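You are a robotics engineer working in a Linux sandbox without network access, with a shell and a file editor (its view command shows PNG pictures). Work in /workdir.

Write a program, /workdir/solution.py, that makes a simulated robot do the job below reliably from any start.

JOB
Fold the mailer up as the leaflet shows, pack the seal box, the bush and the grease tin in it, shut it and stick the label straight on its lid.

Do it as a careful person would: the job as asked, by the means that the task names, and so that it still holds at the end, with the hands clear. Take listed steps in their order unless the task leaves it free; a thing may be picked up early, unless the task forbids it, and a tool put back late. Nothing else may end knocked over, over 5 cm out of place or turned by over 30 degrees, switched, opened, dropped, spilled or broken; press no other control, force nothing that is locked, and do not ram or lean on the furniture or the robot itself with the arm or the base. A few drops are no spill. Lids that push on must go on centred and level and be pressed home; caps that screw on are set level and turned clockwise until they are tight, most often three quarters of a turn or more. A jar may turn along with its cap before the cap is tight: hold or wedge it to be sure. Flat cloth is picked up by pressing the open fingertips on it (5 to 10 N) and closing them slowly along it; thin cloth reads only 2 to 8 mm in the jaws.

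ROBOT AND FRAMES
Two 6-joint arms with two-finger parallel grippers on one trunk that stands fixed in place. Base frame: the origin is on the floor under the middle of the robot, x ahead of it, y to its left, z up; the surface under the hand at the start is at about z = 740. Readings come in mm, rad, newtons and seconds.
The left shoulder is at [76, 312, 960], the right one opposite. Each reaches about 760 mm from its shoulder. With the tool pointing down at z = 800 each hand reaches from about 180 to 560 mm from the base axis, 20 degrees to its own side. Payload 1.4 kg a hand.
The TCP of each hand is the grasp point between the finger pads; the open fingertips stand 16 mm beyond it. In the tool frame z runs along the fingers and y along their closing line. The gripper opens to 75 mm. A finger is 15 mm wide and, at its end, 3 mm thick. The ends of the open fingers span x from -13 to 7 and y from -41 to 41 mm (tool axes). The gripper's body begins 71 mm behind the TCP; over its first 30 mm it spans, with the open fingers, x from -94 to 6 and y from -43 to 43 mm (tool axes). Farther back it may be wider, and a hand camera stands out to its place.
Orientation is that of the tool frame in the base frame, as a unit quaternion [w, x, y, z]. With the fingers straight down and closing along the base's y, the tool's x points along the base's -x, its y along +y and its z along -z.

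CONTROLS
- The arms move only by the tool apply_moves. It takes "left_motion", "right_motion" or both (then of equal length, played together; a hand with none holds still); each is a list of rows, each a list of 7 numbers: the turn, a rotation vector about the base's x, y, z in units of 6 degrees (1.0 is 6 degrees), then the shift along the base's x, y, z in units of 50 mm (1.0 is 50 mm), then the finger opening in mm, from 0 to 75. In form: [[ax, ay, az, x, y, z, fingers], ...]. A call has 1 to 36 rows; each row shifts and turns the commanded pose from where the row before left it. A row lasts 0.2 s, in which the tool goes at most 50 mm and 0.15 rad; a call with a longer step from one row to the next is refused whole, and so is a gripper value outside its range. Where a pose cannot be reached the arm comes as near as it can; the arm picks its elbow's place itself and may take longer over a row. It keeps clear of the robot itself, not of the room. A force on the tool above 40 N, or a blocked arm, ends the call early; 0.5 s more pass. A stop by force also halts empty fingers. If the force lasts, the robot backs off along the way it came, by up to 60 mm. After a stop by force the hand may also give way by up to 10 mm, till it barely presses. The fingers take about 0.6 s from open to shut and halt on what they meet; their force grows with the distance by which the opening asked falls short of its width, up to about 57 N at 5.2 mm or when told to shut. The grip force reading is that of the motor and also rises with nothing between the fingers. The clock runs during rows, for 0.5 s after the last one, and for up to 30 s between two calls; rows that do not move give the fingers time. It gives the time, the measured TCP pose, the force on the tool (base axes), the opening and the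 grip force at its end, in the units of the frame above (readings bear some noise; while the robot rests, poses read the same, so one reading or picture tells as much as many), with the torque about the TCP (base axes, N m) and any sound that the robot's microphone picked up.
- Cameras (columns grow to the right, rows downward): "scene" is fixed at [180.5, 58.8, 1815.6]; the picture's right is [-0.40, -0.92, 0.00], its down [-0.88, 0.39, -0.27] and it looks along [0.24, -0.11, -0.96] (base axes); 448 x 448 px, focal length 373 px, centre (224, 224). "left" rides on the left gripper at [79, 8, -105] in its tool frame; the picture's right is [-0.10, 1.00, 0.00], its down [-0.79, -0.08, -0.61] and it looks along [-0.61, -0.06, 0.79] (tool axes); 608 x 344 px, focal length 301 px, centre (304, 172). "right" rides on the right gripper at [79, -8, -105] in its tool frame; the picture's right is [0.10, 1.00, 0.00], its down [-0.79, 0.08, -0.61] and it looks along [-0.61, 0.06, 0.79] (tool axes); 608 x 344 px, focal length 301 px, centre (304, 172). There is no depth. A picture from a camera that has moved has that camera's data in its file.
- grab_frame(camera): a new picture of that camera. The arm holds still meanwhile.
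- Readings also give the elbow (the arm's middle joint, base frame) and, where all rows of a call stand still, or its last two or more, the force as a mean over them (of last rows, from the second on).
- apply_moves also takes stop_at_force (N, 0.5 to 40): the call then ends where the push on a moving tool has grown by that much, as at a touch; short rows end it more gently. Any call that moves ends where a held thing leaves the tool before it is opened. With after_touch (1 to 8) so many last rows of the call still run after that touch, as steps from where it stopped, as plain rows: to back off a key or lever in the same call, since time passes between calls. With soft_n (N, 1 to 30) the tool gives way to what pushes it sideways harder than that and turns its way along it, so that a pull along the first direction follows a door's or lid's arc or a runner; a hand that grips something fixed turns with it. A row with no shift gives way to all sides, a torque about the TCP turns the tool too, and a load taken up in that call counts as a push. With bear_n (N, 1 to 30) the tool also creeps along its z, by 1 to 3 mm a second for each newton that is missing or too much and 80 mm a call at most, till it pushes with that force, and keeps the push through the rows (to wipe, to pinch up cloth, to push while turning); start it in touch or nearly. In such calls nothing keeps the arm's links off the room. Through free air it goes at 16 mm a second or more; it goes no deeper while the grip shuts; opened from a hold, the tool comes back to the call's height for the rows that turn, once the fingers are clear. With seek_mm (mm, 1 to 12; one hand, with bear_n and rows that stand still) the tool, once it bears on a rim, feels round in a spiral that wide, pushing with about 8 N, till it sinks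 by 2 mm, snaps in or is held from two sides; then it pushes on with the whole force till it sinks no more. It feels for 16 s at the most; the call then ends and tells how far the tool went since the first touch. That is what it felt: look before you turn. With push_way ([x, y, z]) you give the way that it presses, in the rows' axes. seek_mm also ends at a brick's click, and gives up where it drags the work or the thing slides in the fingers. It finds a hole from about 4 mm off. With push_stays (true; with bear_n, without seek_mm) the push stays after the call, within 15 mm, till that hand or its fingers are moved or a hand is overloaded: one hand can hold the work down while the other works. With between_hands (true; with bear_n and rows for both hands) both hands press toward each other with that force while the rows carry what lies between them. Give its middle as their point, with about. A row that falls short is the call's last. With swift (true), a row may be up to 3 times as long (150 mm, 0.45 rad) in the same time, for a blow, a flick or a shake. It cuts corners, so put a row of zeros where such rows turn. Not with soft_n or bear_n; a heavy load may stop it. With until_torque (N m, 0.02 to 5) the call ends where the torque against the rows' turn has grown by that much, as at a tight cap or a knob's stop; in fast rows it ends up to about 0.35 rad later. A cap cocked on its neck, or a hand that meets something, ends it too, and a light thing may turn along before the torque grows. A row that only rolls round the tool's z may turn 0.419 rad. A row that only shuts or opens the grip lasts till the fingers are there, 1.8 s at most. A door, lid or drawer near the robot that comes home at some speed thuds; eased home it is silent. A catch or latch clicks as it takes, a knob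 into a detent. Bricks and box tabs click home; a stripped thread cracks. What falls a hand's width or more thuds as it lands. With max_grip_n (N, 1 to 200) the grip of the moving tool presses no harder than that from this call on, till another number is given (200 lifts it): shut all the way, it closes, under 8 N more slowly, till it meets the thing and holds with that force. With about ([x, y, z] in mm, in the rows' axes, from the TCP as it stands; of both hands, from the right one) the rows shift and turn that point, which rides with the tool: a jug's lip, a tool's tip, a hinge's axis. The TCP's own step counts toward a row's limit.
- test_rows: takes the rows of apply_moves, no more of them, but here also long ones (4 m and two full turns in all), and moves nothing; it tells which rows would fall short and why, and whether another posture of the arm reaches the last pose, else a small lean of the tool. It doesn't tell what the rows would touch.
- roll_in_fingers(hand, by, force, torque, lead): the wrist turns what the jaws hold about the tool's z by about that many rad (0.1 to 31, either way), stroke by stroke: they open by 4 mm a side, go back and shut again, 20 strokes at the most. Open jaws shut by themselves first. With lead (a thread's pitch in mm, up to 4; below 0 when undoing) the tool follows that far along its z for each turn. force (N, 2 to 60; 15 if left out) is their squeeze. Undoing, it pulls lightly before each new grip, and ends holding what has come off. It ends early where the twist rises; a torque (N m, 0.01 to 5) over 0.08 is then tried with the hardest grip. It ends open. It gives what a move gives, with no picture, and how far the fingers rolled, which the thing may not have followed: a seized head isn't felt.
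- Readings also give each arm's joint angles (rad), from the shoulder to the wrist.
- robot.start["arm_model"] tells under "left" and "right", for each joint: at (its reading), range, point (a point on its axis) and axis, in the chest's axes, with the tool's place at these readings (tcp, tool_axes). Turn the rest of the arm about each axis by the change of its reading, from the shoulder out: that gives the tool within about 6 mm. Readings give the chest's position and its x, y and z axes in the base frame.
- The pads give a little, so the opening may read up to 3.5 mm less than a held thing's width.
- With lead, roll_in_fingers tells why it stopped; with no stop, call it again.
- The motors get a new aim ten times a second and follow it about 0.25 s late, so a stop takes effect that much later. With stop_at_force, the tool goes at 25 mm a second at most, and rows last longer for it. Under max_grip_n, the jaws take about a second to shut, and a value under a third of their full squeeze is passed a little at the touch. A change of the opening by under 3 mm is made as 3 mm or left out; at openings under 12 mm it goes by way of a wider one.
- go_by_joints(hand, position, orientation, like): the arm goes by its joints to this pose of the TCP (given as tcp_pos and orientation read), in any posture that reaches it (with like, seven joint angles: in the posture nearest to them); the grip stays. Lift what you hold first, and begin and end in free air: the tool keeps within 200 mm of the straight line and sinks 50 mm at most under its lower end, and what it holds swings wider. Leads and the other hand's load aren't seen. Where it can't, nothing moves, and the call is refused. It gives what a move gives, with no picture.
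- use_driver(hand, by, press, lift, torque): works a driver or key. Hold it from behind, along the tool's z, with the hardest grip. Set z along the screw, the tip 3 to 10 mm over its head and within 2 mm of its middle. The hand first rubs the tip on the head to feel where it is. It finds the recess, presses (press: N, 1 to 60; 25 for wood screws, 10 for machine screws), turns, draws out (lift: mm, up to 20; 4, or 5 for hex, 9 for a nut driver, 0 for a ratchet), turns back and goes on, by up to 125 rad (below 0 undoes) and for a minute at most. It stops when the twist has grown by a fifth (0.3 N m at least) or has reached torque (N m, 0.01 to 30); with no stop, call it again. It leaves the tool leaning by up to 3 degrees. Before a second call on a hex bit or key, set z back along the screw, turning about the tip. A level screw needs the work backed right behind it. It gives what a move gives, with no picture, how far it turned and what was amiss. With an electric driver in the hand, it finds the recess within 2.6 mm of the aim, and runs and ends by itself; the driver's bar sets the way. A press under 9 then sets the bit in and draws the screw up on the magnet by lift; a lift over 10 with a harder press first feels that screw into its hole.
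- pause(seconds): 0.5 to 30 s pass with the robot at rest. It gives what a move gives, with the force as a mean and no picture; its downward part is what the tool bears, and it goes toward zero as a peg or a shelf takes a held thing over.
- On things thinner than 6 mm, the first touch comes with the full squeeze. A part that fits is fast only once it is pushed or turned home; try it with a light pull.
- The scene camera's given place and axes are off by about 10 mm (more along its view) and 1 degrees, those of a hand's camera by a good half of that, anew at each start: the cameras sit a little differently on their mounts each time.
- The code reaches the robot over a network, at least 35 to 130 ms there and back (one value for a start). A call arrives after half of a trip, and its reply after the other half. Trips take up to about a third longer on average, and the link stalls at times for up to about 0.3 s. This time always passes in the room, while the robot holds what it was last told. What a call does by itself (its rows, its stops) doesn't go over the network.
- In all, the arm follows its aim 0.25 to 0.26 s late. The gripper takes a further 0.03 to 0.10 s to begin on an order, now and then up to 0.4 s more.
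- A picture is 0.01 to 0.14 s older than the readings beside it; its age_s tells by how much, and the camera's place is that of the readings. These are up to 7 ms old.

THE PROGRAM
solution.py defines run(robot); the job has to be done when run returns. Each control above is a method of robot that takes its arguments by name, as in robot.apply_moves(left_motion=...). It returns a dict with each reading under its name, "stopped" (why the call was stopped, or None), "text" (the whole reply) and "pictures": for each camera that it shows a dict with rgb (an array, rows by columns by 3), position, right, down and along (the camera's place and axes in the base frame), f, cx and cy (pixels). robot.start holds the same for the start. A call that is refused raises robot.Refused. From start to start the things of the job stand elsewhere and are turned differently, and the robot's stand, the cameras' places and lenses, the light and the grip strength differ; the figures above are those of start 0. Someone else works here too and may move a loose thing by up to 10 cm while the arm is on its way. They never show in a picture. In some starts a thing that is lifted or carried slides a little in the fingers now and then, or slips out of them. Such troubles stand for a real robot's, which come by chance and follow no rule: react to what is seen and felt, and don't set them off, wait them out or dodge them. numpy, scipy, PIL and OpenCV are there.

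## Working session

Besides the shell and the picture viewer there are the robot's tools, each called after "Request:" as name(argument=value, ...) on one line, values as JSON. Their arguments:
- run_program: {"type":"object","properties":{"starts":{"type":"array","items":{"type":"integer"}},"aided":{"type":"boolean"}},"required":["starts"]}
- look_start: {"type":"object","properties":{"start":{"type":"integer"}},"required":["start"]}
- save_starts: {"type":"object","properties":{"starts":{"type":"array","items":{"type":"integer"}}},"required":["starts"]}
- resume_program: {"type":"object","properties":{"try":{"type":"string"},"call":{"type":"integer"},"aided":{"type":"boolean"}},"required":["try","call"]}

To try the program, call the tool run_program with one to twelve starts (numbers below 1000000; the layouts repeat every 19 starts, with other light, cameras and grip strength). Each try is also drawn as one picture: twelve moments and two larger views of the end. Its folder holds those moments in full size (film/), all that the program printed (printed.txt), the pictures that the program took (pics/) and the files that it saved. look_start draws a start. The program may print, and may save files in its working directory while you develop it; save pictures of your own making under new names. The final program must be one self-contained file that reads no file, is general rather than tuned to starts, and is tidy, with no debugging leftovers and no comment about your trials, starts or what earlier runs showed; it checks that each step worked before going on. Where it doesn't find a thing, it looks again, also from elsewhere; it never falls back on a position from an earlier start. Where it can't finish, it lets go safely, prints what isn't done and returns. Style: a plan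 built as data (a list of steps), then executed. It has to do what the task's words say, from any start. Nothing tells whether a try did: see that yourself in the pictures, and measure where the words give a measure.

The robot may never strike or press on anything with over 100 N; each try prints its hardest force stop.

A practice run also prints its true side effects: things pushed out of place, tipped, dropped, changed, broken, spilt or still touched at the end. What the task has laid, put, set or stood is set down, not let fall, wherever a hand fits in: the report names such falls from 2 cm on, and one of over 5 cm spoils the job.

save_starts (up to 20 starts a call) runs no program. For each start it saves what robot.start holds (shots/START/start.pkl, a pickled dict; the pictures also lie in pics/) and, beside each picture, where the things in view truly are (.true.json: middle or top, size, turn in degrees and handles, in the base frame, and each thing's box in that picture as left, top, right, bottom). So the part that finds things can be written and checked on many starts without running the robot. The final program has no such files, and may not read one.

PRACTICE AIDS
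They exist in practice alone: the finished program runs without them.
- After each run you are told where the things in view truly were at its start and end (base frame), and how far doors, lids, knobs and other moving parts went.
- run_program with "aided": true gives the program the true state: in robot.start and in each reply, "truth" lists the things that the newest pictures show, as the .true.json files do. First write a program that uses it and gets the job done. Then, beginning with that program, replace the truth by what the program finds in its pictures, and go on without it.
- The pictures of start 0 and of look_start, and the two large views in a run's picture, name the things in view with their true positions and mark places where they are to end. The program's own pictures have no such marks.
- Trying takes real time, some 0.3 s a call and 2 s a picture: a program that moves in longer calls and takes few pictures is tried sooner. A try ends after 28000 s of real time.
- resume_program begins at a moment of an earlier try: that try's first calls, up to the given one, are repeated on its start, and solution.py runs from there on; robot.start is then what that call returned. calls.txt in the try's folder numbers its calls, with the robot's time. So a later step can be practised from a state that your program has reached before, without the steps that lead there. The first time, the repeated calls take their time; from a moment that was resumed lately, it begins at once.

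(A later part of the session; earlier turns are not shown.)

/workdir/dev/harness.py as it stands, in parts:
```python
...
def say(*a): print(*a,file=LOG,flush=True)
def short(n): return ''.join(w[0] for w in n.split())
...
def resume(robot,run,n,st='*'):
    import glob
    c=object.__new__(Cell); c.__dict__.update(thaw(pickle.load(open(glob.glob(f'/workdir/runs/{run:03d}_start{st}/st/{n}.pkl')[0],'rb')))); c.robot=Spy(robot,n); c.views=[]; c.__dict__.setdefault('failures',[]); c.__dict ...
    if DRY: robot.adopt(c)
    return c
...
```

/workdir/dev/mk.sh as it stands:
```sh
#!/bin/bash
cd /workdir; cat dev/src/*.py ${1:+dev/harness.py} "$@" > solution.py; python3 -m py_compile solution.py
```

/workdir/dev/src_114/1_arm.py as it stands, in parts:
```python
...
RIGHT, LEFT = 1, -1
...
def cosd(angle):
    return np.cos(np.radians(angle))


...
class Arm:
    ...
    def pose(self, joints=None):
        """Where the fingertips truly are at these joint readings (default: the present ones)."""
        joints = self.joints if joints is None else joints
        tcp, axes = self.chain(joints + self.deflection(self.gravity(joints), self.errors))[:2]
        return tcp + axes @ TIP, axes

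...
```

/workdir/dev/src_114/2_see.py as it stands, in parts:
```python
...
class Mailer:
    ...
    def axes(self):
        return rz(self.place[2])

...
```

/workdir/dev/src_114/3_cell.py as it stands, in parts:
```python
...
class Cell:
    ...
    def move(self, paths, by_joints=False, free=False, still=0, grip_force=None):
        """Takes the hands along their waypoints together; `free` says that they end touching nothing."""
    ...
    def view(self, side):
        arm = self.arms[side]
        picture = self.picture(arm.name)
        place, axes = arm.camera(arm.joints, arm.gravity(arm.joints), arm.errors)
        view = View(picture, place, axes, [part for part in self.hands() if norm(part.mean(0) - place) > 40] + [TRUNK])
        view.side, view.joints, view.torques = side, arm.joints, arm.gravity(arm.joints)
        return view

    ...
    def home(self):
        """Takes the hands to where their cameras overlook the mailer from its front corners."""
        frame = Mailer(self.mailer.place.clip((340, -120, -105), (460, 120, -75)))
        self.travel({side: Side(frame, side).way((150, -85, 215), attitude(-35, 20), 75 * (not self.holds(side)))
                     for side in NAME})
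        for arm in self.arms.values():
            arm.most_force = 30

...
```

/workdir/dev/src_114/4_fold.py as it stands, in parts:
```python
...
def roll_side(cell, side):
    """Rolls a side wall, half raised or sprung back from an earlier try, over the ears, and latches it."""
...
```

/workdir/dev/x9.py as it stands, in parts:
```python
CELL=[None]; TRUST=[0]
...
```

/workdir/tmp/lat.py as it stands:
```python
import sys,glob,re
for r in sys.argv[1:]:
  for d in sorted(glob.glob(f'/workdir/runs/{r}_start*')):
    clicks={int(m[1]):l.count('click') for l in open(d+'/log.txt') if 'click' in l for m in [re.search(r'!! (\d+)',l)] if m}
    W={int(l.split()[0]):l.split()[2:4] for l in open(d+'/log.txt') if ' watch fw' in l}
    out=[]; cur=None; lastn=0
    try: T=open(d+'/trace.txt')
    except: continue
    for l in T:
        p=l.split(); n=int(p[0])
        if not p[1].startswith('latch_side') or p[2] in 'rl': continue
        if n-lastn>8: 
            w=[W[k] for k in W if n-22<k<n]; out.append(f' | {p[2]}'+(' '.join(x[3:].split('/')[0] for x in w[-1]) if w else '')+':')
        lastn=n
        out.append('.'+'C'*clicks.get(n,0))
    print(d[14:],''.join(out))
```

```bash
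cd /workdir; cat dev/src/9_plan.py; cat dev/x10.py; cat dev/x9.py
```

```text
# ---------------------------------------------------------------- the plan

# A step: its action with the arguments for each way to do it, the angles at which it usually leaves the creases
# that it turns, the test that it has worked, and what to rehearse for it where that is not the action itself.
Step = namedtuple("Step", "title action ways creases check sketch", defaults=(None,))
EITHER, MOST_TRIES = (RIGHT, LEFT), 8


def fold(title, least, creases, action, sides, *arguments):
    """A step that has worked if the first of its creases is seen at `least` degrees or more."""
    return Step(title, action, [(side, *arguments) for side in sides], creases,
                lambda cell: cell.mailer.folds[next(iter(creases))] >= least)


def ear_step(side, end):
    ear = f"{NAME[side]} {end} ear"
    return fold(f"fold the {ear} in", 78, {ear: 96, end + " wall": 66}, crease_ear, [side], end)


def wall_steps(side):
    outer, top, inner, wing = (f"{NAME[side]} {panel}" for panel in ("outer wall", "wall top", "inner wall", "lid wing"))
    return [fold(f"raise the {outer}", 35, {outer: 50, top: 8, inner: 1, wing: 0, "front wall": 72 if side == RIGHT else 88},
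                 raise_side, [side]),
            Step(f"roll the {inner} in", roll_side, [(side,)], {**rolled_in(side), wing: 0, "front wall": 88, "back wall": 88},
                 lambda cell: cell.clicked and side in cell.mailer.walled)]


PLAN = [
    fold("bend the back wall up", 6, {"back wall": 12, "right back ear": 2, "left back ear": 2},
         bend_up, EITHER, *BACK_EDGE, 35),
    fold("lift the back wall", 32, {"back wall": 40, "right lid wing": 5, "left lid wing": 5}, lift_back_wall, EITHER[::-1]),
    fold("crease the back wall", 55, {"back wall": 78}, crease_back_wall, EITHER[::-1]),
    fold("bend the front wall up", 6, {"front wall": 11}, bend_up, EITHER, *FRONT_EDGE, 26),
    fold("bend the front wall further", 14, {"front wall": 17}, bend_up, EITHER, *FRONT_EDGE, 26),
    fold("crease the front wall", 55, {"front wall": 78}, crease_front_wall, EITHER),
    *(ear_step(side, end) for side in EITHER for end in ("back", "front")),
    *wall_steps(RIGHT),
    *wall_steps(LEFT),
    *(Step(f"pack the {name}", pack, [(name,)], {}, partial(packed, name=name), put_in) for name in PARTS),
    *(fold(f"fold the {name} lid wing in", 80, {name + " lid wing": 90}, crease_wing, [side])
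      for side, name in NAME.items()),
    fold("fold the tuck flap in", 60, {"tuck flap": 68, "lid": -14}, crease_tuck, EITHER),
    Step("shut the lid", shut_lid, [(RIGHT,), (LEFT,)], {"lid": 90, "tuck flap": 89}, lid_shut),
    Step("lay the label on the lid", bring_label, [()], {}, partial(labelled, most_shift=40, most_turn=20), sketch_label),
    Step("press the label on straight", smooth_label, [()], {}, partial(labelled, most_shift=15, most_turn=6)),
]


def back_off(cell):
    """Puts back a part that is held, lets go of the card, and draws the hands clear."""
    if cell.held_part:
        side, name, grasp = cell.held_part
        cell.travel({side: raised(grasp._replace(grip=0), 40)})
        set_down(cell, side, grasp, 30)
        cell.parts[name] = vec(*grasp.tip[:2], np.degrees(np.arctan2(grasp.axes[1, 0], grasp.axes[0, 0])))
    for side, arm in cell.arms.items():
        loose = Way(*arm.pose(), 0 if cell.holds(side) else min(arm.width + 18, 75), pace=15)
        retreats = [loose._replace(tip=withdrawn(loose, back).tip + (ahead, -side * out, up)) for back, ahead, out, up
                    in ((45, 0, 0, 45), (20, 10, 0, 70), (0, 30, 0, 70), (0, 30, 0, 30), (0, 10, 50, 50))]
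        if loose.tip[2] < TABLE + 190:
            retreat = max(retreats, key=lambda way: min(arm.room(way), cell.arms_gap({side: way}) - 22, 8))
            for ways in [loose._replace(grip=arm.goal.grip)], [loose] * 4, [retreat]:
                with suppress(Trouble):
                    cell.move({side: ways}, grip_force=200 if ways[0].grip > arm.width else None)


@contextmanager
def recovering(cell, title):
    """Reports trouble within, or a fit that has found too little to go by, and backs off."""
    try:
        yield
    except (Trouble, ValueError) as trouble:
        print(f"{title}: {trouble}")
        back_off(cell)


def look_round(cell):
    """Calibrates the arms, finds the job's things and maps the table; from other poses again if that fails."""
    for variant in range(3):
        with recovering(cell, "look round"):
            views = calibrate(cell, variant)
            label, parts = spot_label(views), {name: spot_part(name, views) for name in PARTS}
            for name, place in ("label", label), *parts.items():
                if place is None:
                    raise Trouble(f"the {name} is not to be seen")
            loose = np.concatenate([cell.mailer.surface(10)[:, :2]] + [part_rim(*part) for part in parts.items()])
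            cell.label, cell.parts, cell.table = label, parts, Table(views, loose, label)
            return
    raise Trouble("the things of the job have not all been found")


def attempt(cell, steps):
    """Does the first of these steps and tells whether it has worked. If not, the way and place are noted."""
    step, arguments = steps[0], steps[0].ways[0]
    with recovering(cell, step.title):
        arguments = make_room(cell, steps)
        step.action(cell, *arguments)
    place = cell.mailer.place
    for _ in range(3):
        with recovering(cell, step.title):
            cell.look(step.creases)
            if step.check(cell):
                return True
            cell.failures.append((arguments, place))
            return False
    raise Trouble(f"it is not to be seen how the try to {step.title} went")


def undone(cell, step, later):
    """Whether a step's first crease, on which a later step builds, has come much of the way back."""
    return any(name in later.creases and cell.mailer.folds[name] < min(0.75 * angle, 48)
               for name, angle in list(step.creases.items())[:1])


def carry_out(cell, to_do):
    """Works off a list of steps. One that fails is tried again, after those before it that have come undone."""
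    failures = defaultdict(list)
    while to_do:
        step = to_do[0]
        cell.failures = failures[step.title]
        if step.creases and step.check(cell) or attempt(cell, to_do):
            del to_do[0]
        elif len(cell.failures) == MOST_TRIES:
            raise Trouble(f"{MOST_TRIES} tries to {step.title} have failed")
        else:
            to_do[:0] = [earlier for earlier in PLAN[:PLAN.index(step)] if undone(cell, earlier, step)]


def run(robot):
    cell, to_do = Cell(robot), list(PLAN)
    try:
        look_round(cell)
        rehearse(cell, PLAN)
        carry_out(cell, to_do)
    except Exception as trouble:
        print(f"Stopped: {trouble}. Not done: {'; '.join(step.title for step in to_do)}.")
        with suppress(Trouble):
            back_off(cell)
    with suppress(Trouble):
        cell.park(RIGHT, LEFT)
def peek2(c,s,tag):
    c.view(s); T=dict(c.robot.fresh); c.view(-s); T.update(c.robot.fresh); a=c.arms[s]
    say(c.robot.n,tag,(c.mailer.axes.T@(a.pose()[0]-c.mailer.origin)).round().astype(int),'w',round(a.width,2),'g',round(c.robot.last[a.name+'_grasp_force'],1),'F',(-c.mailer.axes.T@a.force).round().astype(int),*[f"{short(k)}={T['mailer '+k]['now']:.1f}" for k in ('right outer wall','right wall top','right inner wall','front wall','back wall') if 'mailer '+k in T],'CLICK'*c.clicked)
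def latch_side(cell, side, frame):
    arm, way = cell.arms[side], partial(astride, frame)
    cell.move({side: [way(14, 28, 5), way(14, 28)]})
    cell.move({side: [way(14, 0)]}, still=5, grip_force=45); peek2(cell,side,'squeeze')
    for grip,push in (9.3,8),(9.3,12),(9.0,14):
        if cell.clicked: break
        cell.move({side: [way(14, 18)] * 3 + [way(34, 18)]}, grip_force=200); peek2(cell,side,'  open')
        cell.move({side: [way(34, grip)] * 5}); peek2(cell,side,f'  grip {grip}')
        cell.move({side: [way(16, grip, push, 4)] * 2}); peek2(cell,side,f'  push {push}')
        cell.move({side: [way(14, grip)]})
    cell.move({side: [way(14, 18)]*3+[way(30,22)]}, still=2, grip_force=200); peek2(cell,side,'  open')
    cell.move({side: [way(95,22,pace=15)]}); peek2(cell,side,'  out')
    press=frame.way((86,0,62),attitude(0,8),50,force=-UP*8)
    cell.move({side: landing(press,30)}); peek2(cell,side,'  press 8')
    for f in 12,16,20,24:
        if cell.clicked: break
        cell.move({side:[frame.pushing(press,0,0,-f)]}); peek2(cell,side,f'  press {f}')
    cell.move({side:[raised(press,0)]})
@guard
def run(robot):
    c=resume(robot,114,590,131); CELL[0]=c
    c.home(); roll_side(c,RIGHT)
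CELL=[None]; TRUST=[0]
def judged_look(cell,ranges=(),shift=0):
    if DRY:
        cell.home(); cell.travel({side: cell.abreast(side) for side in NAME}); cell.clicked=True; cell.views=[0]; cell.mailer=cell.mailer.changed(shift+np.random.randn(3)*(2,2,.7),{k:np.float64(a) for k,a in {**cell.mailer.folds,**dict(ranges)}.items()}); return
    _look(cell,ranges,shift); cell.scene_view(); T=cell.robot.recent(); m=T.get('mailer'); M=cell.mailer
    if not m: return
    p=vec(*m['centre'][:2],m['yaw']); e=M.place-p-cell.off-np.r_[np.cross(UP*np.radians(cell.off[2]),np.r_[p[:2]-cell.p0[:2],0])[:2],0]
    tf={k:T['mailer '+k]['now'] for k in M.folds if 'mailer '+k in T}
    bad={k:a for k,a in tf.items() if abs(a-M.folds[k])>(14 if k[-3:]in('ear','top') or 'inner' in k else 8)}; far=norm(e[:2])>9 or abs(e[2])>3
    say('  ',cell.robot.n,'at',p.astype(int),'err',e,'share',round(SHARE[0],2),' '.join(f'{short(k)}={tf.get(k,-99):.0f}/{M.folds[k]:.0f}' for k in M.folds if k in bad or k in(ranges or{}) or abs(tf.get(k,0)-cell.seen.get(k,0))>6 and k in tf),'BAD'*bool(bad or far))
    cell.seen.update(tf)
    if TRUST[0]: cell.mailer=M.changed(-e*far,bad)
Cell.look=judged_look
SHARE=[0]; _track=track
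def track(*a): r=_track(*a); SHARE[0]=r[1]; return r
STEP=[None]; _attempt=attempt
def attempt(c,steps):
    STEP[0]=steps[0]; r=_attempt(c,steps); save(c,steps[0].title+' '+('ok' if r else 'FAILED')); return r
_mr=make_room
def make_room(c,steps):
    a=_mr(c,steps); say('  ',c.robot.n,'go',a[:1],[int(n.rooms(c,c.mailer.place[None])[0]) for n in c.needs[steps[0].title]]); return a
_slide=slide
def slide(c,p): say('  ',c.robot.n,'slide',c.mailer.place.round(),p); _slide(c,p)
_ma=move_aside
def move_aside(c,k): p=c.parts[k]; _ma(c,k); say('  ',c.robot.n,'aside',k,p.round(),c.parts[k])
_cal=calibrate
def calibrate(c,k):
    CELL[0]=c; v=_cal(c,k); m=c.robot.truth.get('mailer'); c.seen={}
    if m: c.p0=vec(*m['centre'][:2],m['yaw']); c.off=c.mailer.place-c.p0; say('off',c.off)
    return v
_re=rehearse
def rehearse(c,p): _re(c,p); save(c,'ready')
def print(*a,**k): __import__('builtins').print(*a,**dict(k,file=LOG,flush=True))
_run=run
_print=print
def print(*a,**k):
    _print(*a,**k); e=sys.exc_info()[1]
    if e and not isinstance(e,Trouble): import traceback; _print('EXC',*traceback.format_exc().split('\n')[-8:])
@guard
def run(robot): _run(Spy(robot))
_T=Trouble.__init__
def _ti(s,*a):
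    _T(s,*a); import inspect; say('   raised in',[f'{f.function}:{f.lineno}' for f in inspect.stack()[1:7] if f.function not in('traced','traced2','_move')])
Trouble.__init__=_ti
_w=Cell.watch
def loud_watch(c,f,rg=None):
    if DRY: return Rehearsal.watch(c,f)
    r=_w(c,f,rg); T=c.robot.recent(); say('  ',c.robot.n,'watch',*[f"{short(k)}={T.get('mailer '+k,{}).get('now',-99):.1f}/{r.folds[k]:.1f}" for k in (rg or('front wall','back wall'))],'w',*[round(a.width) for a in c.arms.values()],r.place-c.mailer.place); return r
Cell.watch=loud_watch
_route=route
def route(c,s,g):
    t=time.time(); r=_route(c,s,g)
    a=c.arms[s]; P=obstacles(c); G=[round(hand_gap(Way(*a.pose(q),max(w,a.width*c.holds(s))),P)) for q,w,_ in a.sample(r,True)]
    if min(G)<6: say('  ',c.robot.n,'tight',NAME[s][0],sys._getframe(3).f_code.co_name,sys._getframe(2).f_code.co_name,np.argmin(G),len(G),min(G))
    if len(r)>1 and not DRY: say('  ',c.robot.n,'detour',NAME[s][0],len(r)-1,sys._getframe(3).f_code.co_name,round(time.time()-t,1))
    return r
if DRY: support=lambda *a:vec(99,99)
if DRY: settle=lambda m,v,r:(0,m,v); likeness=lambda m,*a: m.folds['lid']
_fl=fit_label
def fit_label(v,m,a):
    r=_fl(v,m,a); c=CELL[0]; say('  ',c.robot.n,'label fit',r[0],round(r[1],2)); return r
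_lc=Cell.look_closely
def loud_lc(c,s,creases=(),covers=()):
    v,m=_lc(c,s,creases,covers)
    if not DRY and c.mailer.folds['lid']>70: w=copy(v); w.hidden=v.hidden|v.covered(covers); say('  ',c.robot.n,'lid fit',m.place-c.mailer.place,v.place-v.read[0],support(m,[w]))
    return v,m
Cell.look_closely=loud_lc
_sp=slide_by_pressing
def slide_by_pressing(c,s):
    if c.mailer.folds['front wall']>50: say('  ',c.robot.n,'pressing slide')
    return _sp(c,s)
```

```bash
cd /workdir; cat dev/src/7_label.py; cat dev/tv.py; cat dev/harness.py | head -120
```

```text
# ---------------------------------------------------------------- the label

LABEL_GOAL, LID_HEIGHT = vec(20, 0, 0), 60
SHUT = {"front wall": 90, "back wall": 90, "lid": 91, "tuck flap": 88}
# How far from its middle the label is pinched, by what angle and depth it then hangs down, and its turn as it is laid.
LABEL_PINCH, LABEL_DROOP, LABEL_SAG, LABEL_TWIST = 32, 8, 5, -0.8


def label_way(place, grasp, height, grip=0, pace=12):
    """The pose that pinches the near end of a label at this place and height; `grasp` is turn, flip and pitch."""
    turn, flip, pitch = grasp
    axes = rz(turn) @ attitude(90 - 90 * flip, 0, pitch * flip)
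    return Side(Mailer(place), RIGHT).way((0, -LABEL_PINCH, height), axes, grip, pace=pace)


def off_label(way, turn, more=0):
    """This pinch drawn back till the fingers, turned as they are, are clear of the label's end."""
    return withdrawn(way, (LABEL_SIZE[0] / 2 - LABEL_PINCH + 7 * abs(sind(turn))) / cosd(turn) + 8 + more)


def label_goal(mailer):
    return vec(*(mailer.origin + mailer.axes @ LABEL_GOAL)[:2], mailer.place[2])


def flattest(cell, place, height, turn, flip, points=np.zeros((0, 3))):
    """The flattest grasp of a label at this place that the arm has room for, the more after failures, after its merit."""
    options = []
    for pitch in range(79, 54, -3):
        way = label_way(place, (turn, flip, pitch), height, 26)
        ways = way, off_label(way, turn), raised(off_label(way, turn), 45)
        lack = max(0, 10 + 3 * len(cell.failures) - min(*map(cell.arms[RIGHT].room, ways), hand_gap(way, points) + 3))
        options.append((pitch - 5 * lack, (turn, flip, pitch)))
        if not lack:
            break
    return max(options)


def label_grasp(cell):
    """The grasp that suits both the feeder and the lid best."""
    feeder, options = feeder_points(cell.label, -19), []
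    for turn, flip in product(np.arange(-52.5, 53, 7.5), (1, -1)):
        merit, grasp = flattest(cell, cell.label, FEEDER_HEIGHT, turn, flip, feeder)
        if merit > 20:
            on_lid = max(flattest(cell, goal, LID_HEIGHT, turn, flip)[0] - cost
                         for goal, cost in (((440, -40, -95), 0), ((470, -60, -75), 10)))
            options.append((min(merit + 8, on_lid) + 0.1 * on_lid - 0.15 * abs(turn), grasp))
    if not options:
        raise Trouble("the label is out of reach")
    return max(options)[1]


def look_at_label(cell):
    """Finds the label's place on the feeder anew, from as steeply above as the arm allows."""
    middle = vec(*cell.label[:2], TABLE + FEEDER_HEIGHT)
    hovers = [Way(middle + axes @ (22, 0, -85), axes, 75)
              for lean in (-10, 0, 15, 30) for heading in (180, 140) for axes in [attitude(heading, lean)]]
    for hover in [way for way in hovers if cell.arms[RIGHT].room(way) > 10][:3]:
        cell.travel({RIGHT: hover}, still=1)
        view = cell.view(RIGHT)
        place = spot_label([view])
        if place is not None:
            off, share = fit_label(view, vec(*place[:2], middle[2]), rz(place[2]))
            if share > 0.6:
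                return place + off
    raise Trouble("the label is not on its feeder")


def take_label(cell):
    """Pinches the end of the label that stands out over the feeder, and peels it off. Returns the grasp."""
    cell.park(LEFT)
    cell.label = look_at_label(cell)
    grasp = label_grasp(cell)
    pinch = label_way(cell.label, grasp, FEEDER_HEIGHT, 26)
    cell.travel({RIGHT: raised(off_label(pinch, grasp[0]), 45)}, still=1)
    cell.move({RIGHT: [off_label(pinch, grasp[0], 2)]}, free=True)
    cell.move({RIGHT: [off_label(pinch, grasp[0]), pinch]}, still=1)
    cell.move({RIGHT: [pinch._replace(grip=0)]}, still=5, grip_force=20)
    lifted = raised(pinch._replace(tip=pinch.tip + 10 * pinch.axes[:, 2] * (1, 1, 0), grip=0), 35, 6)
    cell.move({RIGHT: [lifted, raised(lifted, 25, 10)]})
    return grasp


def label_presser(frame, u, v, force):
    """The left hand's pose that presses on the label at this point from its middle."""
    return frame.way((-LABEL_GOAL[0] - u, v, LID_HEIGHT + 2), attitude(0, 30), 22, force=-UP * force)


def overlook_lid(cell):
    """Takes the left hand to where its camera sees the whole lid between the open fingers, as steeply as it can."""
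    ways = [cell.side(LEFT).way((-LABEL_GOAL[0], 0, LID_HEIGHT + 20) + axes @ (80, 0, -105), axes, 75)
            for lean in (3, 12, 22) for head in (0, -20, 20, 40) for axes in [attitude(head, lean)]]
    cell.travel({LEFT: max(ways, key=lambda way: min(cell.room(LEFT, way), cell.arms_gap({LEFT: way}) - 12, 16))}, still=1)
    cell.mailer = cell.mailer.changed(folds=SHUT)


def sight_label(cell, goal, grasp):
    """The place to aim at for the held label to come down on its goal, as the left hand's camera sees both."""
    turn, flip, pitch = grasp
    axes = rz(goal[2] + turn) @ rx(pitch - 90) @ rz(-turn) @ rx(-LABEL_DROOP)
    middle = cell.arms[RIGHT].pose()[0] + LABEL_PINCH * axes[:, 1] - LABEL_SAG * UP
    view, mailer = cell.look_closely(LEFT, covers=[middle + block((-42, 42), (-52, 52), (0,)) @ axes.T])
    off, share = fit_label(view, middle, axes)
    if share < 0.22:
        cell.held_label = None
        raise Trouble("the label is not in the fingers")
    skew = wrap(np.degrees(np.arctan2(axes[1, 0], axes[0, 0])) - goal[2])
    return label_goal(mailer) - off - (0, 0, skew + LABEL_TWIST)


def lay_label(cell, grasp, sight=sight_label):
    """Lays the held label on the lid, far end first, and draws the finger out while the other hand holds it down."""
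    frame, goal = cell.side(LEFT), label_goal(cell.mailer)
    length = LABEL_SIZE[0] / 2 + LABEL_PINCH
    touch = length * sind(90 - grasp[2] + LABEL_DROOP)

    def lowered(height):
        way = label_way(goal, grasp, LID_HEIGHT + height, pace=5)
        shortening = length - np.sqrt(length ** 2 - min(height, touch) ** 2)
        return way._replace(tip=way.tip + shortening * unit(way.axes[:, 2] * (1, 1, 0)))

    cell.travel({RIGHT: lowered(touch + 45)._replace(pace=30)}, still=1)
    cell.move({RIGHT: [lowered(touch + 18)]}, free=True)
    overlook_lid(cell)
    goal = sight(cell, goal, grasp)
    cell.move({RIGHT: [lowered(touch + 16)]}, free=True, still=1)
    cell.move({RIGHT: [lowered(height) for height in (touch + 14, touch, touch * 0.7, touch * 0.4, 5)]})
    cell.move({LEFT: landing(label_presser(frame, 0, 22, 7), 35)})
    held, cell.held_label = cell.arms[RIGHT].goal, None
    loose = held._replace(tip=held.tip - 8 * grasp[1] * held.axes[:, 1], grip=16)
    clear = off_label(loose, grasp[0])._replace(pace=4)
    cell.move({RIGHT: [loose] * 3 + [clear, raised(clear, 45)]}, grip_force=200)
    let_go(cell, LEFT)


def smooth_label(cell):
    """Presses the label on all over, from its middle outward; last and hardest at the front, which seats the lid."""
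    frame = cell.side(LEFT)
    cell.park(RIGHT)
    cell.travel({LEFT: raised(label_presser(frame, 0, 0, 7), 50)}, still=1)
    for v, force in (0, 7), (27, 7), (-27, 10):
        cell.move({LEFT: [way for u in (0, -25, 25) for press in [label_presser(frame, u, v, force)]
                          for way in landing(press, 16)[::2] + [press, press, raised(press, 0), raised(press, 16)]]})
    let_go(cell, LEFT)


def bring_label(cell):
    cell.held_label = cell.held_label or take_label(cell)
    merit, grasp = flattest(cell, label_goal(cell.mailer), LID_HEIGHT, *cell.held_label[:2])
    if merit < 20:
        raise Trouble("the lid is out of the label's reach")
    lay_label(cell, grasp)
    cell.park(RIGHT, LEFT)


def sketch_label(cell):
    """What is rehearsed of bringing the label: the arm's bulk at the feeder, and the poses at the lid."""
    grasp = label_grasp(cell)
    pinch = label_way(cell.label, grasp, FEEDER_HEIGHT, 26)
    cell.bulk = np.concatenate([cell.arms[RIGHT].body(way) for way in (pinch, off_label(pinch, grasp[0], 2))])
    lay_label(cell, (*grasp[:2], 64), lambda cell, goal, grasp: goal)


def labelled(cell, most_shift, most_turn):
    """Whether the label is seen lying on the lid, no further off its goal than this."""
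    cell.park(RIGHT)
    overlook_lid(cell)
    view, mailer = cell.look_closely(LEFT)
    off, share = fit_label(view, vec(*label_goal(mailer)[:2], TABLE + LID_HEIGHT), mailer.axes)
    return share > 0.5 and norm(off[:2]) < most_shift and abs(off[2]) < most_turn
"""tv.py run n1,n2 [ranges] : offline tracker test on recorded views; draws model edges"""
exec(open('/workdir/dev/L.py').read())
def fix(v,run,n):
    if v.rgb is None: v.rgb=cv2.imread(glob.glob(f'/workdir/runs/{run}/v/{n:03d}_*.png')[0])[...,::-1].copy(); v.hidden=np.unpackbits(v.hidden).reshape(v.rgb.shape[:2])>0
def load(run,n):
    run=str(run); run+='*'*('start' not in run)
    d=pickle.load(open(glob.glob(f'/workdir/runs/{run}/v/{n:03d}.pkl')[0],'rb')); v=object.__new__(View); v.__dict__.update(d['v']); fix(v,run,n); v.__dict__.setdefault('read',(v.place,v.axes)); v.place,v.axes=v.read
    return v,Mailer(*d['m']),d['truth']
def draw(m,v,k=2):
    im=cv2.resize(v.rgb,None,fx=k,fy=k,interpolation=cv2.INTER_CUBIC); n,f,p,a=m.edges(v); found,drop=find_edges(*v.blueness,p,a,2)
    for q,d in zip(p,drop):
        if np.isfinite(d): cv2.circle(im,tuple(int(x) for x in (q+.5)*k),1,(0,255,0) if d>.55 else (255,0,0),-1)
    return im[::-1,::-1].copy()
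def short(n): return ''.join(w[0] for w in n.split())
def report(m,T):
    t=T.get('mailer'); return (m.place-(*t['centre'][:2],t['yaw']) if t else m.place),{short(k):(round(a),round(T.get('mailer '+k,{}).get('now',-99))) for k,a in m.folds.items() if abs(a)>3 or abs(T.get('mailer '+k,{}).get('now',0))>3}
if __name__=='__main__' and len(sys.argv)>2:
    L=[load(sys.argv[1],int(n)) for n in sys.argv[2].split(',')]; V=[l[0] for l in L]; T={}
    for l in L: T.update(l[2])
    t=time.time(); m,sh=track(L[0][1],V,eval(sys.argv[3]) if len(sys.argv)>3 else {},(30,30,10)); print(*report(m,T),round(sh,2),round(time.time()-t,1),[(v.place-v.read[0],turn_of(v.axes@v.read[1].T)) for v in V]); sheet([draw(m,v) for v in V],1)
# ---- dev harness
import os,sys,pickle,time
np.set_printoptions(precision=1,suppress=True,linewidth=200)
DRY='fake.py' in sys.argv[0]
LOG=open('log.txt','a') if os.path.exists('.link') else sys.stdout
def say(*a): print(*a,file=LOG,flush=True)
def short(n): return ''.join(w[0] for w in n.split())
class Spy:
    def __init__(s,robot,n=0): s.robot=robot; s.n=n; s.start=robot.start; s.Refused=robot.Refused; s.truth={}; s.last=robot.start
    def recent(s): return {k:t for k,t in s.truth.items() if s.n-t['n']<3}
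    def __getattr__(s,k):
        def f(**kw):
            r=getattr(s.robot,k)(**kw); s.n+=1
            s.fresh={t['name']:dict(t,n=s.n) for t in r.get('truth') or []}; s.truth.update(s.fresh)
            if k!='grab_frame': s.last=r
            ex=[l for l in r.get('text','').split('\n') if l and not l.startswith(('left_','right_','t:','chest','left joints allow','right joints allow','stops so far'))]
            if ex and k!='grab_frame': say('  !!',s.n,str(ex)[:230])
            return r
        return f
_view,_scene=Cell.view,Cell.scene_view
def keep(cell,v,tag):
    if os.path.exists('.link'):
        os.makedirs('v',exist_ok=True); n=cell.robot.n
        pickle.dump(dict(v=dict(v.__dict__,rgb=None,hidden=np.packbits(v.hidden)),tag=tag,m=(cell.mailer.place,cell.mailer.folds),truth=cell.robot.fresh),open(f'v/{n:03d}.pkl','wb')); cv2.imwrite(f'v/{n:03d}_{tag}.png',v.rgb[...,::-1])
    return v
Cell.view=lambda c,s:keep(c,_view(c,s),NAME[s]); Cell.scene_view=lambda c:keep(c,_scene(c),'scene')
def freeze(o):
    if isinstance(o,Way): return ('Way',tuple(o))
    if type(o).__name__ in('Arm','Mailer','Table','View','Needs'): return ('obj',type(o).__name__,freeze(o.__dict__))
    if isinstance(o,dict): return {k:freeze(v) for k,v in o.items()}
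    if isinstance(o,(list,tuple)): return ('seq',[freeze(v) for v in o])
    return o
def thaw(o):
    if isinstance(o,tuple):
        if o[0]=='Way': return Way(*o[1])
        if o[0]=='seq': return [thaw(v) for v in o[1]]
        x=object.__new__(globals()[o[1]]); x.__dict__.update(thaw(o[2])); return x
    return {k:thaw(v) for k,v in o.items()} if isinstance(o,dict) else o
def save(cell,tag=''):
    os.makedirs('st',exist_ok=True); pickle.dump(freeze({k:v for k,v in cell.__dict__.items() if k not in('robot','views')}),open(f'st/{cell.robot.n}.pkl','wb')); cell.__dict__.pop('dev',0)
    say(f'== call {cell.robot.n} t={cell.robot.last["t"]:.0f}',tag)
def resume(robot,run,n,st='*'):
    import glob
    c=object.__new__(Cell); c.__dict__.update(thaw(pickle.load(open(glob.glob(f'/workdir/runs/{run:03d}_start{st}/st/{n}.pkl')[0],'rb')))); c.robot=Spy(robot,n); c.views=[]; c.__dict__.setdefault('failures',[]); c.__dict__.setdefault('gains',dict(left=1.,right=1.,scene=1.))
    if DRY: robot.adopt(c)
    return c
def now(cell,*names):
    T=cell.robot.fresh; return {short(k[7:]):round(t['now']) for k,t in T.items() if 'now' in t and (k[7:] in names if names else abs(t['now'])>1.5)}
def show(cell,side,tag=''):
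    a=cell.arms[side]; M=cell.mailer.axes.T; t,R=a.pose()
    say('  ',cell.robot.n,tag,a.name[0],'at',(M@(a.goal.tip-cell.mailer.origin)).round().astype(int),'err',M@(t-a.goal.tip),'F',M@a.force,'cmd',M@a.goal.load[:3],'w',round(a.width),now(cell))
def compare(cell):
    m=cell.robot.truth.get('mailer')
    if m: say('  ',cell.robot.n,'pose',cell.mailer.place,'-truth',cell.mailer.place-(*m['centre'][:2],m['yaw']),{short(k):(round(a),round(cell.robot.recent().get('mailer '+k,{}).get('now',-99))) for k,a in cell.mailer.folds.items() if abs(a)>3 or abs(cell.robot.recent().get('mailer '+k,{}).get('now',0))>3})

_look=Cell.look
def sync(cell):
    if DRY: return
    cell.scene_view(); T=cell.robot.recent(); m=T['mailer']; p=vec(*m['centre'][:2],m['yaw'])
    if not hasattr(cell,'off'): cell.off=cell.mailer.place-p
    cell.mailer=Mailer(p+cell.off,{k:T.get('mailer '+k,{}).get('now',a) for k,a in cell.mailer.folds.items()})
    say('  ',cell.robot.n,'at',p,{short(k):round(a) for k,a in cell.mailer.folds.items() if abs(a)>1.5})
def truth_look(cell,ranges=None,span=None):
    cell.home()
    if DRY: cell.mailer=cell.mailer.changed(folds={k:(a+b)/2 for k,(a,b) in (ranges or {}).items()}); return cell.mailer.folds
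    for s in NAME: cell.view(s)
    sync(cell); return cell.mailer.folds
def stepwise(cell,side,ways,n,tag=''):
    for k in range(0,len(ways),n): _move(cell,{side:ways[k:k+n]}); show(cell,side,tag)
_move=_plain=Cell.move
TRACE=[0]; SNAP=[0]
def traced(cell,paths,*a,**k):
    if DRY and os.environ.get('FAST'): return _plain(cell,paths,*a,**k)
    if DRY: return _move(cell,paths,*a,**k)
    if TRACE[0] and len(paths)==1 and len(list(paths.values())[0])>8:
        (s,w),=paths.items(); return stepwise(cell,s,w,TRACE[0])
    _move(cell,paths,*a,**k)
    if TRACE[0]:
        for s in paths:
            if cell.arms[s].goal.load.any():
                show(cell,s)
                if SNAP[0]: cell.view(s)
Cell.move=traced

_aim=Cell.aim
def loud_aim(cell,side,*a):
    if DRY: return cell.side(side)
    f=_aim(cell,side,*a); say('   aim',NAME[side][0],cell.mailer.axes.T@(f.origin-cell.mailer.origin),turn_of(f.turn@cell.side(side).turn.T)[2].round(1)); return f
Cell.aim=loud_aim

def both_look(cell,ranges=None,span=(30,30,10)):
    if DRY: return truth_look(cell,ranges)
    f=_look(cell,ranges,span); cell.scene_view(); compare(cell); return f

def guard(f):
    def run(robot):
        try: f(robot)
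        except Exception:
            if DRY: raise
            import traceback; say(*traceback.format_exc().split('\n')[-4:])
    return run
Cell.look=both_look

def rng(a,b,d): return (d,d) if DRY else (a,b)
def peek(c,s,tag=''): c.view(s); show(c,s,tag)
def tl(c,tag,**dry):
    names={short(k):k for k in PANELS}
    f=truth_look(c,{names[k]:(v,v) for k,v in dry.items()}); save(c,tag); return {short(k):v for k,v in f.items()}
def where(c,s,tag=''):
    c.view(s); m=c.robot.fresh.get('mailer')
    if m: p=vec(*m['centre'][:2],m['yaw'])+getattr(c,'off',0)-c.mailer.place; say('  ',c.robot.n,tag,'shift',(c.mailer.axes.T@np.r_[p[:2],0])[:2],round(p[2]),'z',m['centre'][2],'tilt',m['tilt'],now(c,*[k for k in PANELS if 'wall' in k]))
WHERE=[0]
def traced2(cell,paths,*a,**k):
    traced(cell,paths,*a,**k)
    if WHERE[0] and not DRY: where(cell,WHERE[0],''.join(NAME[s][0] for s in paths))
Cell.move=traced2

_send=Cell.send
def noted_send(c,motions,options):
    try: return _send(c,motions,options)
```

```bash
cd /workdir; cat > dev/x10.py <<'E'
def peek2(c,s,tag):
    c.view(s); T=dict(c.robot.fresh); a=c.arms[s]
    if not all('mailer right '+k in T for k in('outer wall','wall top','inner wall')): c.view(-s); T.update(c.robot.fresh)
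    o,t,i=[T.get('mailer right '+k,{}).get('now',0) for k in('outer wall','wall top','inner wall')]
    say(c.robot.n,tag,(c.mailer.axes.T@(a.pose()[0]-c.mailer.origin)).round().astype(int),'w',round(a.width,2),'g',round(c.robot.last[a.name+'_grasp_force'],1),'F',(-c.mailer.axes.T@a.force).round().astype(int),*[f"{short(k)}={T['mailer '+k]['now']:.1f}" for k in ('right outer wall','right wall top','right inner wall','front wall','back wall','right front ear','right back ear') if 'mailer '+k in T],'tab %.1f'%(90.8+59.2*cosd(o)+6.6*cosd(o+t)+60*cosd(o+t+i)),'CLICK'*c.clicked)
def latch_side(cell, side, frame):
    arm, way = cell.arms[side], partial(astride, frame)
    cell.move({side: [way(14, 28, 5), way(14, 28)]})
    cell.move({side: [way(14, 0)]}, still=5, grip_force=45); peek2(cell,side,'squeeze')
    for grip,push in (12.5,6),(11.5,6),(10.8,6),(10.2,6),(9.7,6):
        if cell.clicked: break
        cell.move({side: [way(14, 18)] * 3 + [way(40, 18)]}, grip_force=200)
        cell.move({side: [way(40, grip)] * 5}); peek2(cell,side,f'  grip {grip}')
        cell.move({side: [way(27, grip, 2, 4)] * 2}); peek2(cell,side,f'     mid')
        cell.move({side: [way(16, grip, push, 4)] * 2}); peek2(cell,side,f'     push {push}')
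        cell.move({side: [way(14, grip)]})
    cell.move({side: [way(14, 18)]*3+[way(30,22)]}, still=2, grip_force=200); peek2(cell,side,'  open')
@guard
def run(robot):
    c=resume(robot,114,590,131); CELL[0]=c
    c.home(); roll_side(c,RIGHT)
E
dev/mk.sh dev/x9.py dev/x10.py
```

```text
(no output)
```

Request:
resume_program(try="runs/114_start131", call=590, aided=true)

```text
start 131: the program ran to its end; ended at 1236 s after 60 calls; force stops 0; side effects: pk mailer right side is still touched; pk mailer right inner is still touched; pk mailer front is still touched; picture: runs/116_start131/film.png
truly, at the start (base frame, mm): mailer middle [281.0, -40.0, 741.0], turned -58.0 degrees; seal box middle [272.0, 205.0, 748.0], turned -20.0 degrees; mailer inside top [285.0, -38.0, 743.0], turned -58.0 degrees; bush middle [360.0, 298.0, 749.0], turned 92.0 degrees; grease tin middle [419.0, 224.0, 749.0], turned 143.0 degrees; label middle [431.0, -315.0, 815.0], turned -60.0 degrees; mailer left lid wing middle [368.0, 134.0, 741.0], turned to 0.0 degrees (shut 90.0, open 0.0); mailer left back ear middle [291.0, 98.0, 741.0], turned to 0.0 degrees (shut 90.0, open 0.0); mailer front wall middle [211.0, -84.0, 741.0], turned to 0.0 degrees (shut 90.0, open 0.0); mailer right front ear middle [271.0, -178.0, 741.0], turned to -0.0 degrees (shut 90.0, open 0.0); mailer right outer wall middle [346.0, -142.0, 741.0], turned to -0.0 degrees (shut 90.0, open 0.0); mailer lid middle [421.0, 49.0, 741.0], turned to -0.0 degrees (shut 90.0, open 0.0); mailer back wall middle [352.0, 5.0, 741.0], turned to -0.0 degrees (shut 90.0, open 0.0); mailer tuck flap middle [487.0, 90.0, 741.0], turned to -0.0 degrees (shut 90.0, open 0.0); mailer right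 wall top middle [363.0, -169.0, 741.0], turned to 0.0 degrees (shut 90.0, open 0.0); mailer left wall top middle [199.0, 90.0, 741.0], turned to 0.0 degrees (shut 90.0, open 0.0)
truly, at the end (base frame, mm): mailer middle [427.0, 24.0, 805.0], turned -89.0 degrees; label middle [431.0, -315.0, 815.0], turned -60.0 degrees; mailer right front ear middle [408.0, -51.0, 868.0], turned to 89.4 degrees (shut 90.0, open 0.0); mailer right outer wall middle [440.0, -57.0, 854.0], turned to 89.4 degrees (shut 90.0, open 0.0); mailer right inner wall middle [442.0, -43.0, 856.0], turned to 108.3 degrees (shut 90.0, open 0.0); mailer right wall top middle [451.0, -47.0, 882.0], turned to 56.8 degrees (shut 90.0, open 0.0); mailer left front ear middle [402.0, 125.0, 824.0], turned to 73.7 degrees (shut 90.0, open 0.0); mailer left back ear middle [470.0, 119.0, 798.0], turned to 77.5 degrees (shut 90.0, open 0.0); mailer left lid wing middle [531.0, 143.0, 855.0], turned to 7.6 degrees (shut 90.0, open 0.0); mailer left outer wall middle [424.0, 141.0, 777.0], turned to 2.4 degrees (shut 90.0, open 0.0); mailer front wall middle [382.0, 35.0, 852.0], turned to 80.1 degrees (shut 90.0, open 0.0); mailer left wall top middle [424.0, 173.0, 770.0], turned to 0.5 degrees (shut 90.0, open 0.0); mailer back wall middle [493.0, 27.0, 810.0], turned to 80.2 degrees (shut 90.0, open 0.0); mailer right lid wing middle [539.0, -53.0, 902.0], turned to -1.2 degrees (shut 90.0, open 0.0); mailer lid middle [536.0, 45.0, 878.0], turned to -1.2 degrees (shut 90.0, open 0.0); mailer left inner wall middle [424.0, 205.0, 764.0], turned to 0.4 degrees (shut 90.0, open 0.0)
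truly, parts that move: mailer left lid wing turns from 90 (shut) to 0 (open) degrees: 0 at the start, 0 to 7.6 on the way, 7.6 at the end; mailer left back ear turns from 90 (shut) to 0 (open) degrees: 0 at the start, 0 to 77.6 on the way, 77.5 at the end; mailer front wall turns from 90 (shut) to 0 (open) degrees: 0 at the start, 0 to 91.5 on the way, 80.1 at the end; mailer right front ear turns from 90 (shut) to 0 (open) degrees: -0 at the start, -0 to 93.7 on the way, 89.4 at the end; mailer right outer wall turns from 90 (shut) to 0 (open) degrees: -0 at the start, -0 to 90.6 on the way, 89.4 at the end; mailer lid turns from 90 (shut) to 0 (open) degrees: -0 at the start, -1.2 to -0 on the way, -1.2 at the end; mailer back wall turns from 90 (shut) to 0 (open) degrees: -0 at the start, -0 to 91.1 on the way, 80.2 at the end; mailer tuck flap turns from 90 (shut) to 0 (open) degrees: -0 at the start, -0.3 to -0 on the way, -0.3 at the end
```

```bash
cd /workdir; cut -c1-220 runs/116_start131/log.txt
```

```text
   aim l [-0.1  1.3 -1.4] -0.1
   598 watch fw=81.2/83.0 bw=81.4/82.8 w 75 38 [-0.1 -2.5  0. ]
   601 watch fw=86.0/85.8 bw=83.9/85.5 w 75 30 [-0.3 -2.6 -0.1]
606 squeeze [88 -5 12] w 8.4 g 41.3 F [ 0 -1  1] row=90.3 rwt=62.0 riw=117.7 fw=86.3 bw=84.0 rfe=89.8 rbe=89.8 tab 84.6 
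609   grip 12.5 [86 -5 37] w 11.0 g 1.3 F [0 0 1] row=90.2 rwt=59.6 riw=116.9 fw=86.4 rfe=89.7 rbe=89.7 tab 81.4 
611      mid [87 -7 24] w 11.0 g 1.1 F [ 0 -1 -1] row=90.2 rwt=61.1 riw=116.4 fw=87.3 rfe=89.7 rbe=89.7 tab 82.4 
613      push 6 [ 89 -15   6] w 11.0 g 0.1 F [ 1  1 -4] row=90.3 rwt=63.2 riw=116.5 fw=87.4 bw=85.0 rfe=89.8 rbe=89.8 tab 84.6 
617   grip 11.5 [87 -7 37] w 11.6 g 1.1 F [0 0 0] row=90.1 rwt=60.2 riw=115.7 fw=87.3 rfe=89.6 rbe=89.6 tab 80.8 
619      mid [89 -8 22] w 11.6 g 0.9 F [ 0  1 -1] row=90.1 rwt=61.5 riw=115.3 fw=88.8 rfe=89.6 rbe=89.6 tab 81.6 
621      push 6 [ 91 -14   6] w 11.6 g 0.2 F [ 2  1 -6] row=90.3 rwt=63.3 riw=116.4 fw=89.0 bw=86.5 rfe=89.8 rbe=89.8 tab 84.6 
625   grip 10.8 [ 96 -12  32] w 9.0 g 50.9 F [ 2 -2  4] row=90.2 rwt=64.3 riw=115.5 fw=89.6 bw=87.9 rfe=89.7 rbe=89.7 tab 84.6 
627      mid [ 97 -13  22] w 8.4 g 47.6 F [ 0  0 -2] row=90.1 rwt=67.1 riw=112.9 fw=90.8 bw=88.8 rfe=89.6 rbe=89.6 tab 84.7 
629      push 6 [ 97 -14  11] w 8.7 g 48.4 F [ -4   1 -10] row=90.4 rwt=68.3 riw=111.7 fw=91.3 bw=89.2 rfe=89.8 rbe=89.9 tab 84.7 
633   grip 10.2 [96 -9 33] w 9.6 g 4.7 F [0 0 1] row=90.3 rwt=62.8 riw=116.9 fw=90.5 rfe=89.8 rbe=89.8 tab 84.6 
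635      mid [ 96 -10  25] w 9.3 g 3.1 F [-2  0 -2] row=90.3 rwt=62.9 riw=116.8 fw=91.5 rfe=89.8 rbe=89.8 tab 84.6 
637      push 6 [ 97 -10  15] w 9.6 g 4.9 F [-1 -1 -7] row=90.4 rwt=62.9 riw=116.8 fw=91.5 rfe=89.9 rbe=89.9 tab 84.6 
641   grip 9.7 [96 -9 34] w 9.6 g 3.5 F [-1  0  1] row=90.4 rwt=61.4 riw=118.2 fw=90.4 rfe=89.9 rbe=89.9 tab 84.6 
643      mid [ 97 -10  26] w 9.3 g 1.9 F [-1 -1 -2] row=90.4 rwt=61.5 riw=118.1 fw=91.5 rfe=89.9 rbe=89.9 tab 84.6 
645      push 6 [ 98 -10  13] w 9.6 g 5.1 F [ 0 -1 -6] row=90.4 rwt=61.5 riw=118.1 fw=91.5 bw=90.9 rfe=90.0 rbe=90.0 tab 84.6 
648   open [90 -8 24] w 22.3 g 0.8 F [ 1 -1  1] row=89.2 rwt=58.0 riw=108.2 fw=91.0 bw=91.1 rfe=89.6 rbe=89.6 tab 71.0 
```

```bash
cd /workdir; sed -n 1,135p dev/src/1_arm.py; python3 tmp/lat.py 112 114 | cut -c1-200 | head -60
```

```text
"""Fold a roll-end mailer, pack three parts in it, shut it and label it.

Lengths are in mm, forces in N and angles in degrees, but for the arms' joints (rad).
The mailer's own frame has its origin under the middle of its floor, u to the right,
v toward the lid and z up. Moves are written for its right side and mirrored for the left.
"""
import re
from collections import defaultdict, namedtuple
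from contextlib import contextmanager, suppress
from copy import copy, deepcopy
from functools import cached_property, lru_cache, partial, reduce
from itertools import product

import cv2
import numpy as np
from scipy.ndimage import distance_transform_edt, map_coordinates
from scipy.optimize import least_squares
from scipy.sparse.csgraph import shortest_path
from scipy.spatial import ConvexHull, KDTree
from scipy.spatial.transform import Rotation

TABLE = 740.0
RIGHT, LEFT = 1, -1
NAME = {RIGHT: "right", LEFT: "left"}


class Trouble(Exception):
    """A step did not go as it should."""


# ---------------------------------------------------------------- geometry

def vec(*values):
    return np.array(values, float)


UP = vec(0, 0, 1)


def sind(angle):
    return np.sin(np.radians(angle))


def cosd(angle):
    return np.cos(np.radians(angle))


def rx(angle):
    c, s = cosd(angle), sind(angle)
    return np.array([[1, 0, 0], [0, c, -s], [0, s, c]])


def ry(angle):
    c, s = cosd(angle), sind(angle)
    return np.array([[c, 0, s], [0, 1, 0], [-s, 0, c]])


def rz(angle):
    c, s = cosd(angle), sind(angle)
    return np.array([[c, -s, 0], [s, c, 0], [0, 0, 1]])


def rotation(vector):
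    return Rotation.from_rotvec(vector, degrees=True).as_matrix()


def turn_of(matrix):
    return Rotation.from_matrix(matrix).as_rotvec(degrees=True)


def norm(vectors):
    return np.linalg.norm(vectors, axis=-1)


def unit(vectors):
    return vectors / (norm(vectors)[..., None] + 1e-9)


def wrap(angle, period=360):
    return (angle + period / 2) % period - period / 2


def attitude(head, lean=0, tilt=0):
    """Tool axes, fingers down, with the camera's side facing the heading `head`.

    `lean` moves the wrist toward that heading, `tilt` to the right of it, where the tool's +y is.
    """
    return rz(head) @ ry(lean) @ rx(tilt) @ np.diag([1.0, -1, -1])


# ---------------------------------------------------------------- arms

# A waypoint: the point between the fingertips, the tool's axes, the opening,
# the wrench that the tool is to exert there, and the mm per row on the way to it.
Way = namedtuple("Way", "tip axes grip load pace", defaults=(np.zeros(6), 40))

TIP = vec(0, 0, 16)
FLANGE = vec(166.3, 0, -44)
TOOL_ON_FLANGE = np.array([[0, 0, 1.0], [0, 1, 0], [-1, 0, 0]])
JOINT_RANGE = np.array([[-2.58, 2.58], [-1.535, 2.059], [-1.30, 1.483],
                        [-1.535, 1.535], [-1.535, 1.535], [-2.059, 2.059]])
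JOINT_STIFFNESS = vec(80, 60, 60, 12, 12, 10)
JOINT_LAG = np.radians([0.1, 0.3, 0.17, 0.3, 0.3, 0.2])
LINK_WEIGHTS = vec(1.5, 1, 0.45, 0.4, 0.7) * 9.81e-3
# Errors of an arm: joint offsets, sag per N m, and the camera's shift and turn on its mount.
ERROR_MEAN = np.r_[np.zeros(6), 0, 0.05, 0.17, 0.8, 0.5, 0, np.zeros(6)]
ERROR_SPREAD = np.r_[1.5, 1.5, 2, 3, 2, 2, 0.01, 0.08, 0.12, 0.3, 0.3, 0.01, 6, 5, 6, 0.6, 0.6, 0.6]
# Cross-sections of a finger from its end to its root: z, least x, thickness.
FINGER = [(16, -7, 3), (-12, -31, 9), (-57, -93, 21)]


def block(xs, ys, zs):
    return np.array(list(product(xs, ys, zs)), float)


TRUNK = block((0, 155), (-400, 400), (797, 848))
# The boxes round the trunk's shelf and the arms' columns that the robot keeps its hands out of.
TRUNK_ZONES = vec([(0, -440, 787), (164, 440, 858)], [(0, 235, 850), (128, 365, 1020)], [(0, -365, 850), (128, -235, 1020)])
LINK_RADIUS, LINK_OFF_TRUNK = 36, 52


def hand_parts(grip):
    """Corners of the hand's convex parts in tool axes, from the point between the fingertips."""
    sections = [block((x, 7), (grip / 2, grip / 2 + thick), (z,)) for z, x, thick in FINGER]
    finger = [np.r_[a, b] for a, b in zip(sections, sections[1:])]
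    parts = finger + [part * (1, -1, 1) for part in finger]
    half = max(43, grip / 2 + 22)
    parts += [block((-94, 7), (-half, half), (-57, -100)), block((-77, -11), (-33, 33), (-100, -200)),
              block((70, 104), (-21, 21), (-102, -136))]
    return [part - TIP for part in parts]


def filled(corners, steps):
    """Points on the lines between any two corners."""
    first, second = corners[np.array(np.triu_indices(len(corners), 1))]
112_start100  | R86.0 86.0:....CC. | L:....CC.
112_start101  | R87.1 85.2:....CC.. | L:....CC.
112_start102  | R92.6 80.8:................... | R88.7 85.6:.................... | R87.8 85.9:................... | R88.0 85.4:................... | R87.0 86.9:................... | R88.1 85.1:.......
112_start108  | R87.5 85.3:....CC. | L:.....CC.
112_start111  | R86.6 88.2:....CC. | L:......
112_start112  | R87.6 87.0:....CC. | L:....CC.
112_start94  | R86.6 87.1:....CC.. | L:....CC.
112_start95  | R88.0 86.9:......CC. | L:....CC..
112_start96  | R86.6 85.7:....CC. | L:....CC.
112_start97  | R88.3 87.9:....CC. | L:....CC.
112_start98  | R88.8 89.1:.................... | R87.8 83.8:....CC. | L:.....CC.
112_start99  | R87.3 87.5:......CC. | L:....CC.
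114_start117  | R87.9 84.3:....CC. | L:....CC.
114_start120  | R87.0 83.3:....CC.. | L:....CC.
114_start121  | R85.7 85.5:....CC. | L:....CC.
114_start122  | R88.1 85.9:................CC. | L:....CC.
114_start123  | R87.9 84.3:.......CC. | L:....CC.
114_start124  | R87.9 85.6:..........CC. | L:.....CC.
114_start125  | R86.3 87.2:....CC. | L:........CC.
114_start126  | R85.8 87.5:....CC. | L:....CC.
114_start127  | R86.3 88.2:....CC. | L:....CC.
114_start128  | R87.2 86.1:....CC.. | L:....CC.
114_start129  | R88.4 85.1:....CC. | L:....CC.
114_start131  | R92.6 81.6:..................... | R88.9 86.8:...................... | R92.7 81.5:........................ | R86.7 83.7:...................... | R86.7 84.8:....................... | R8
```

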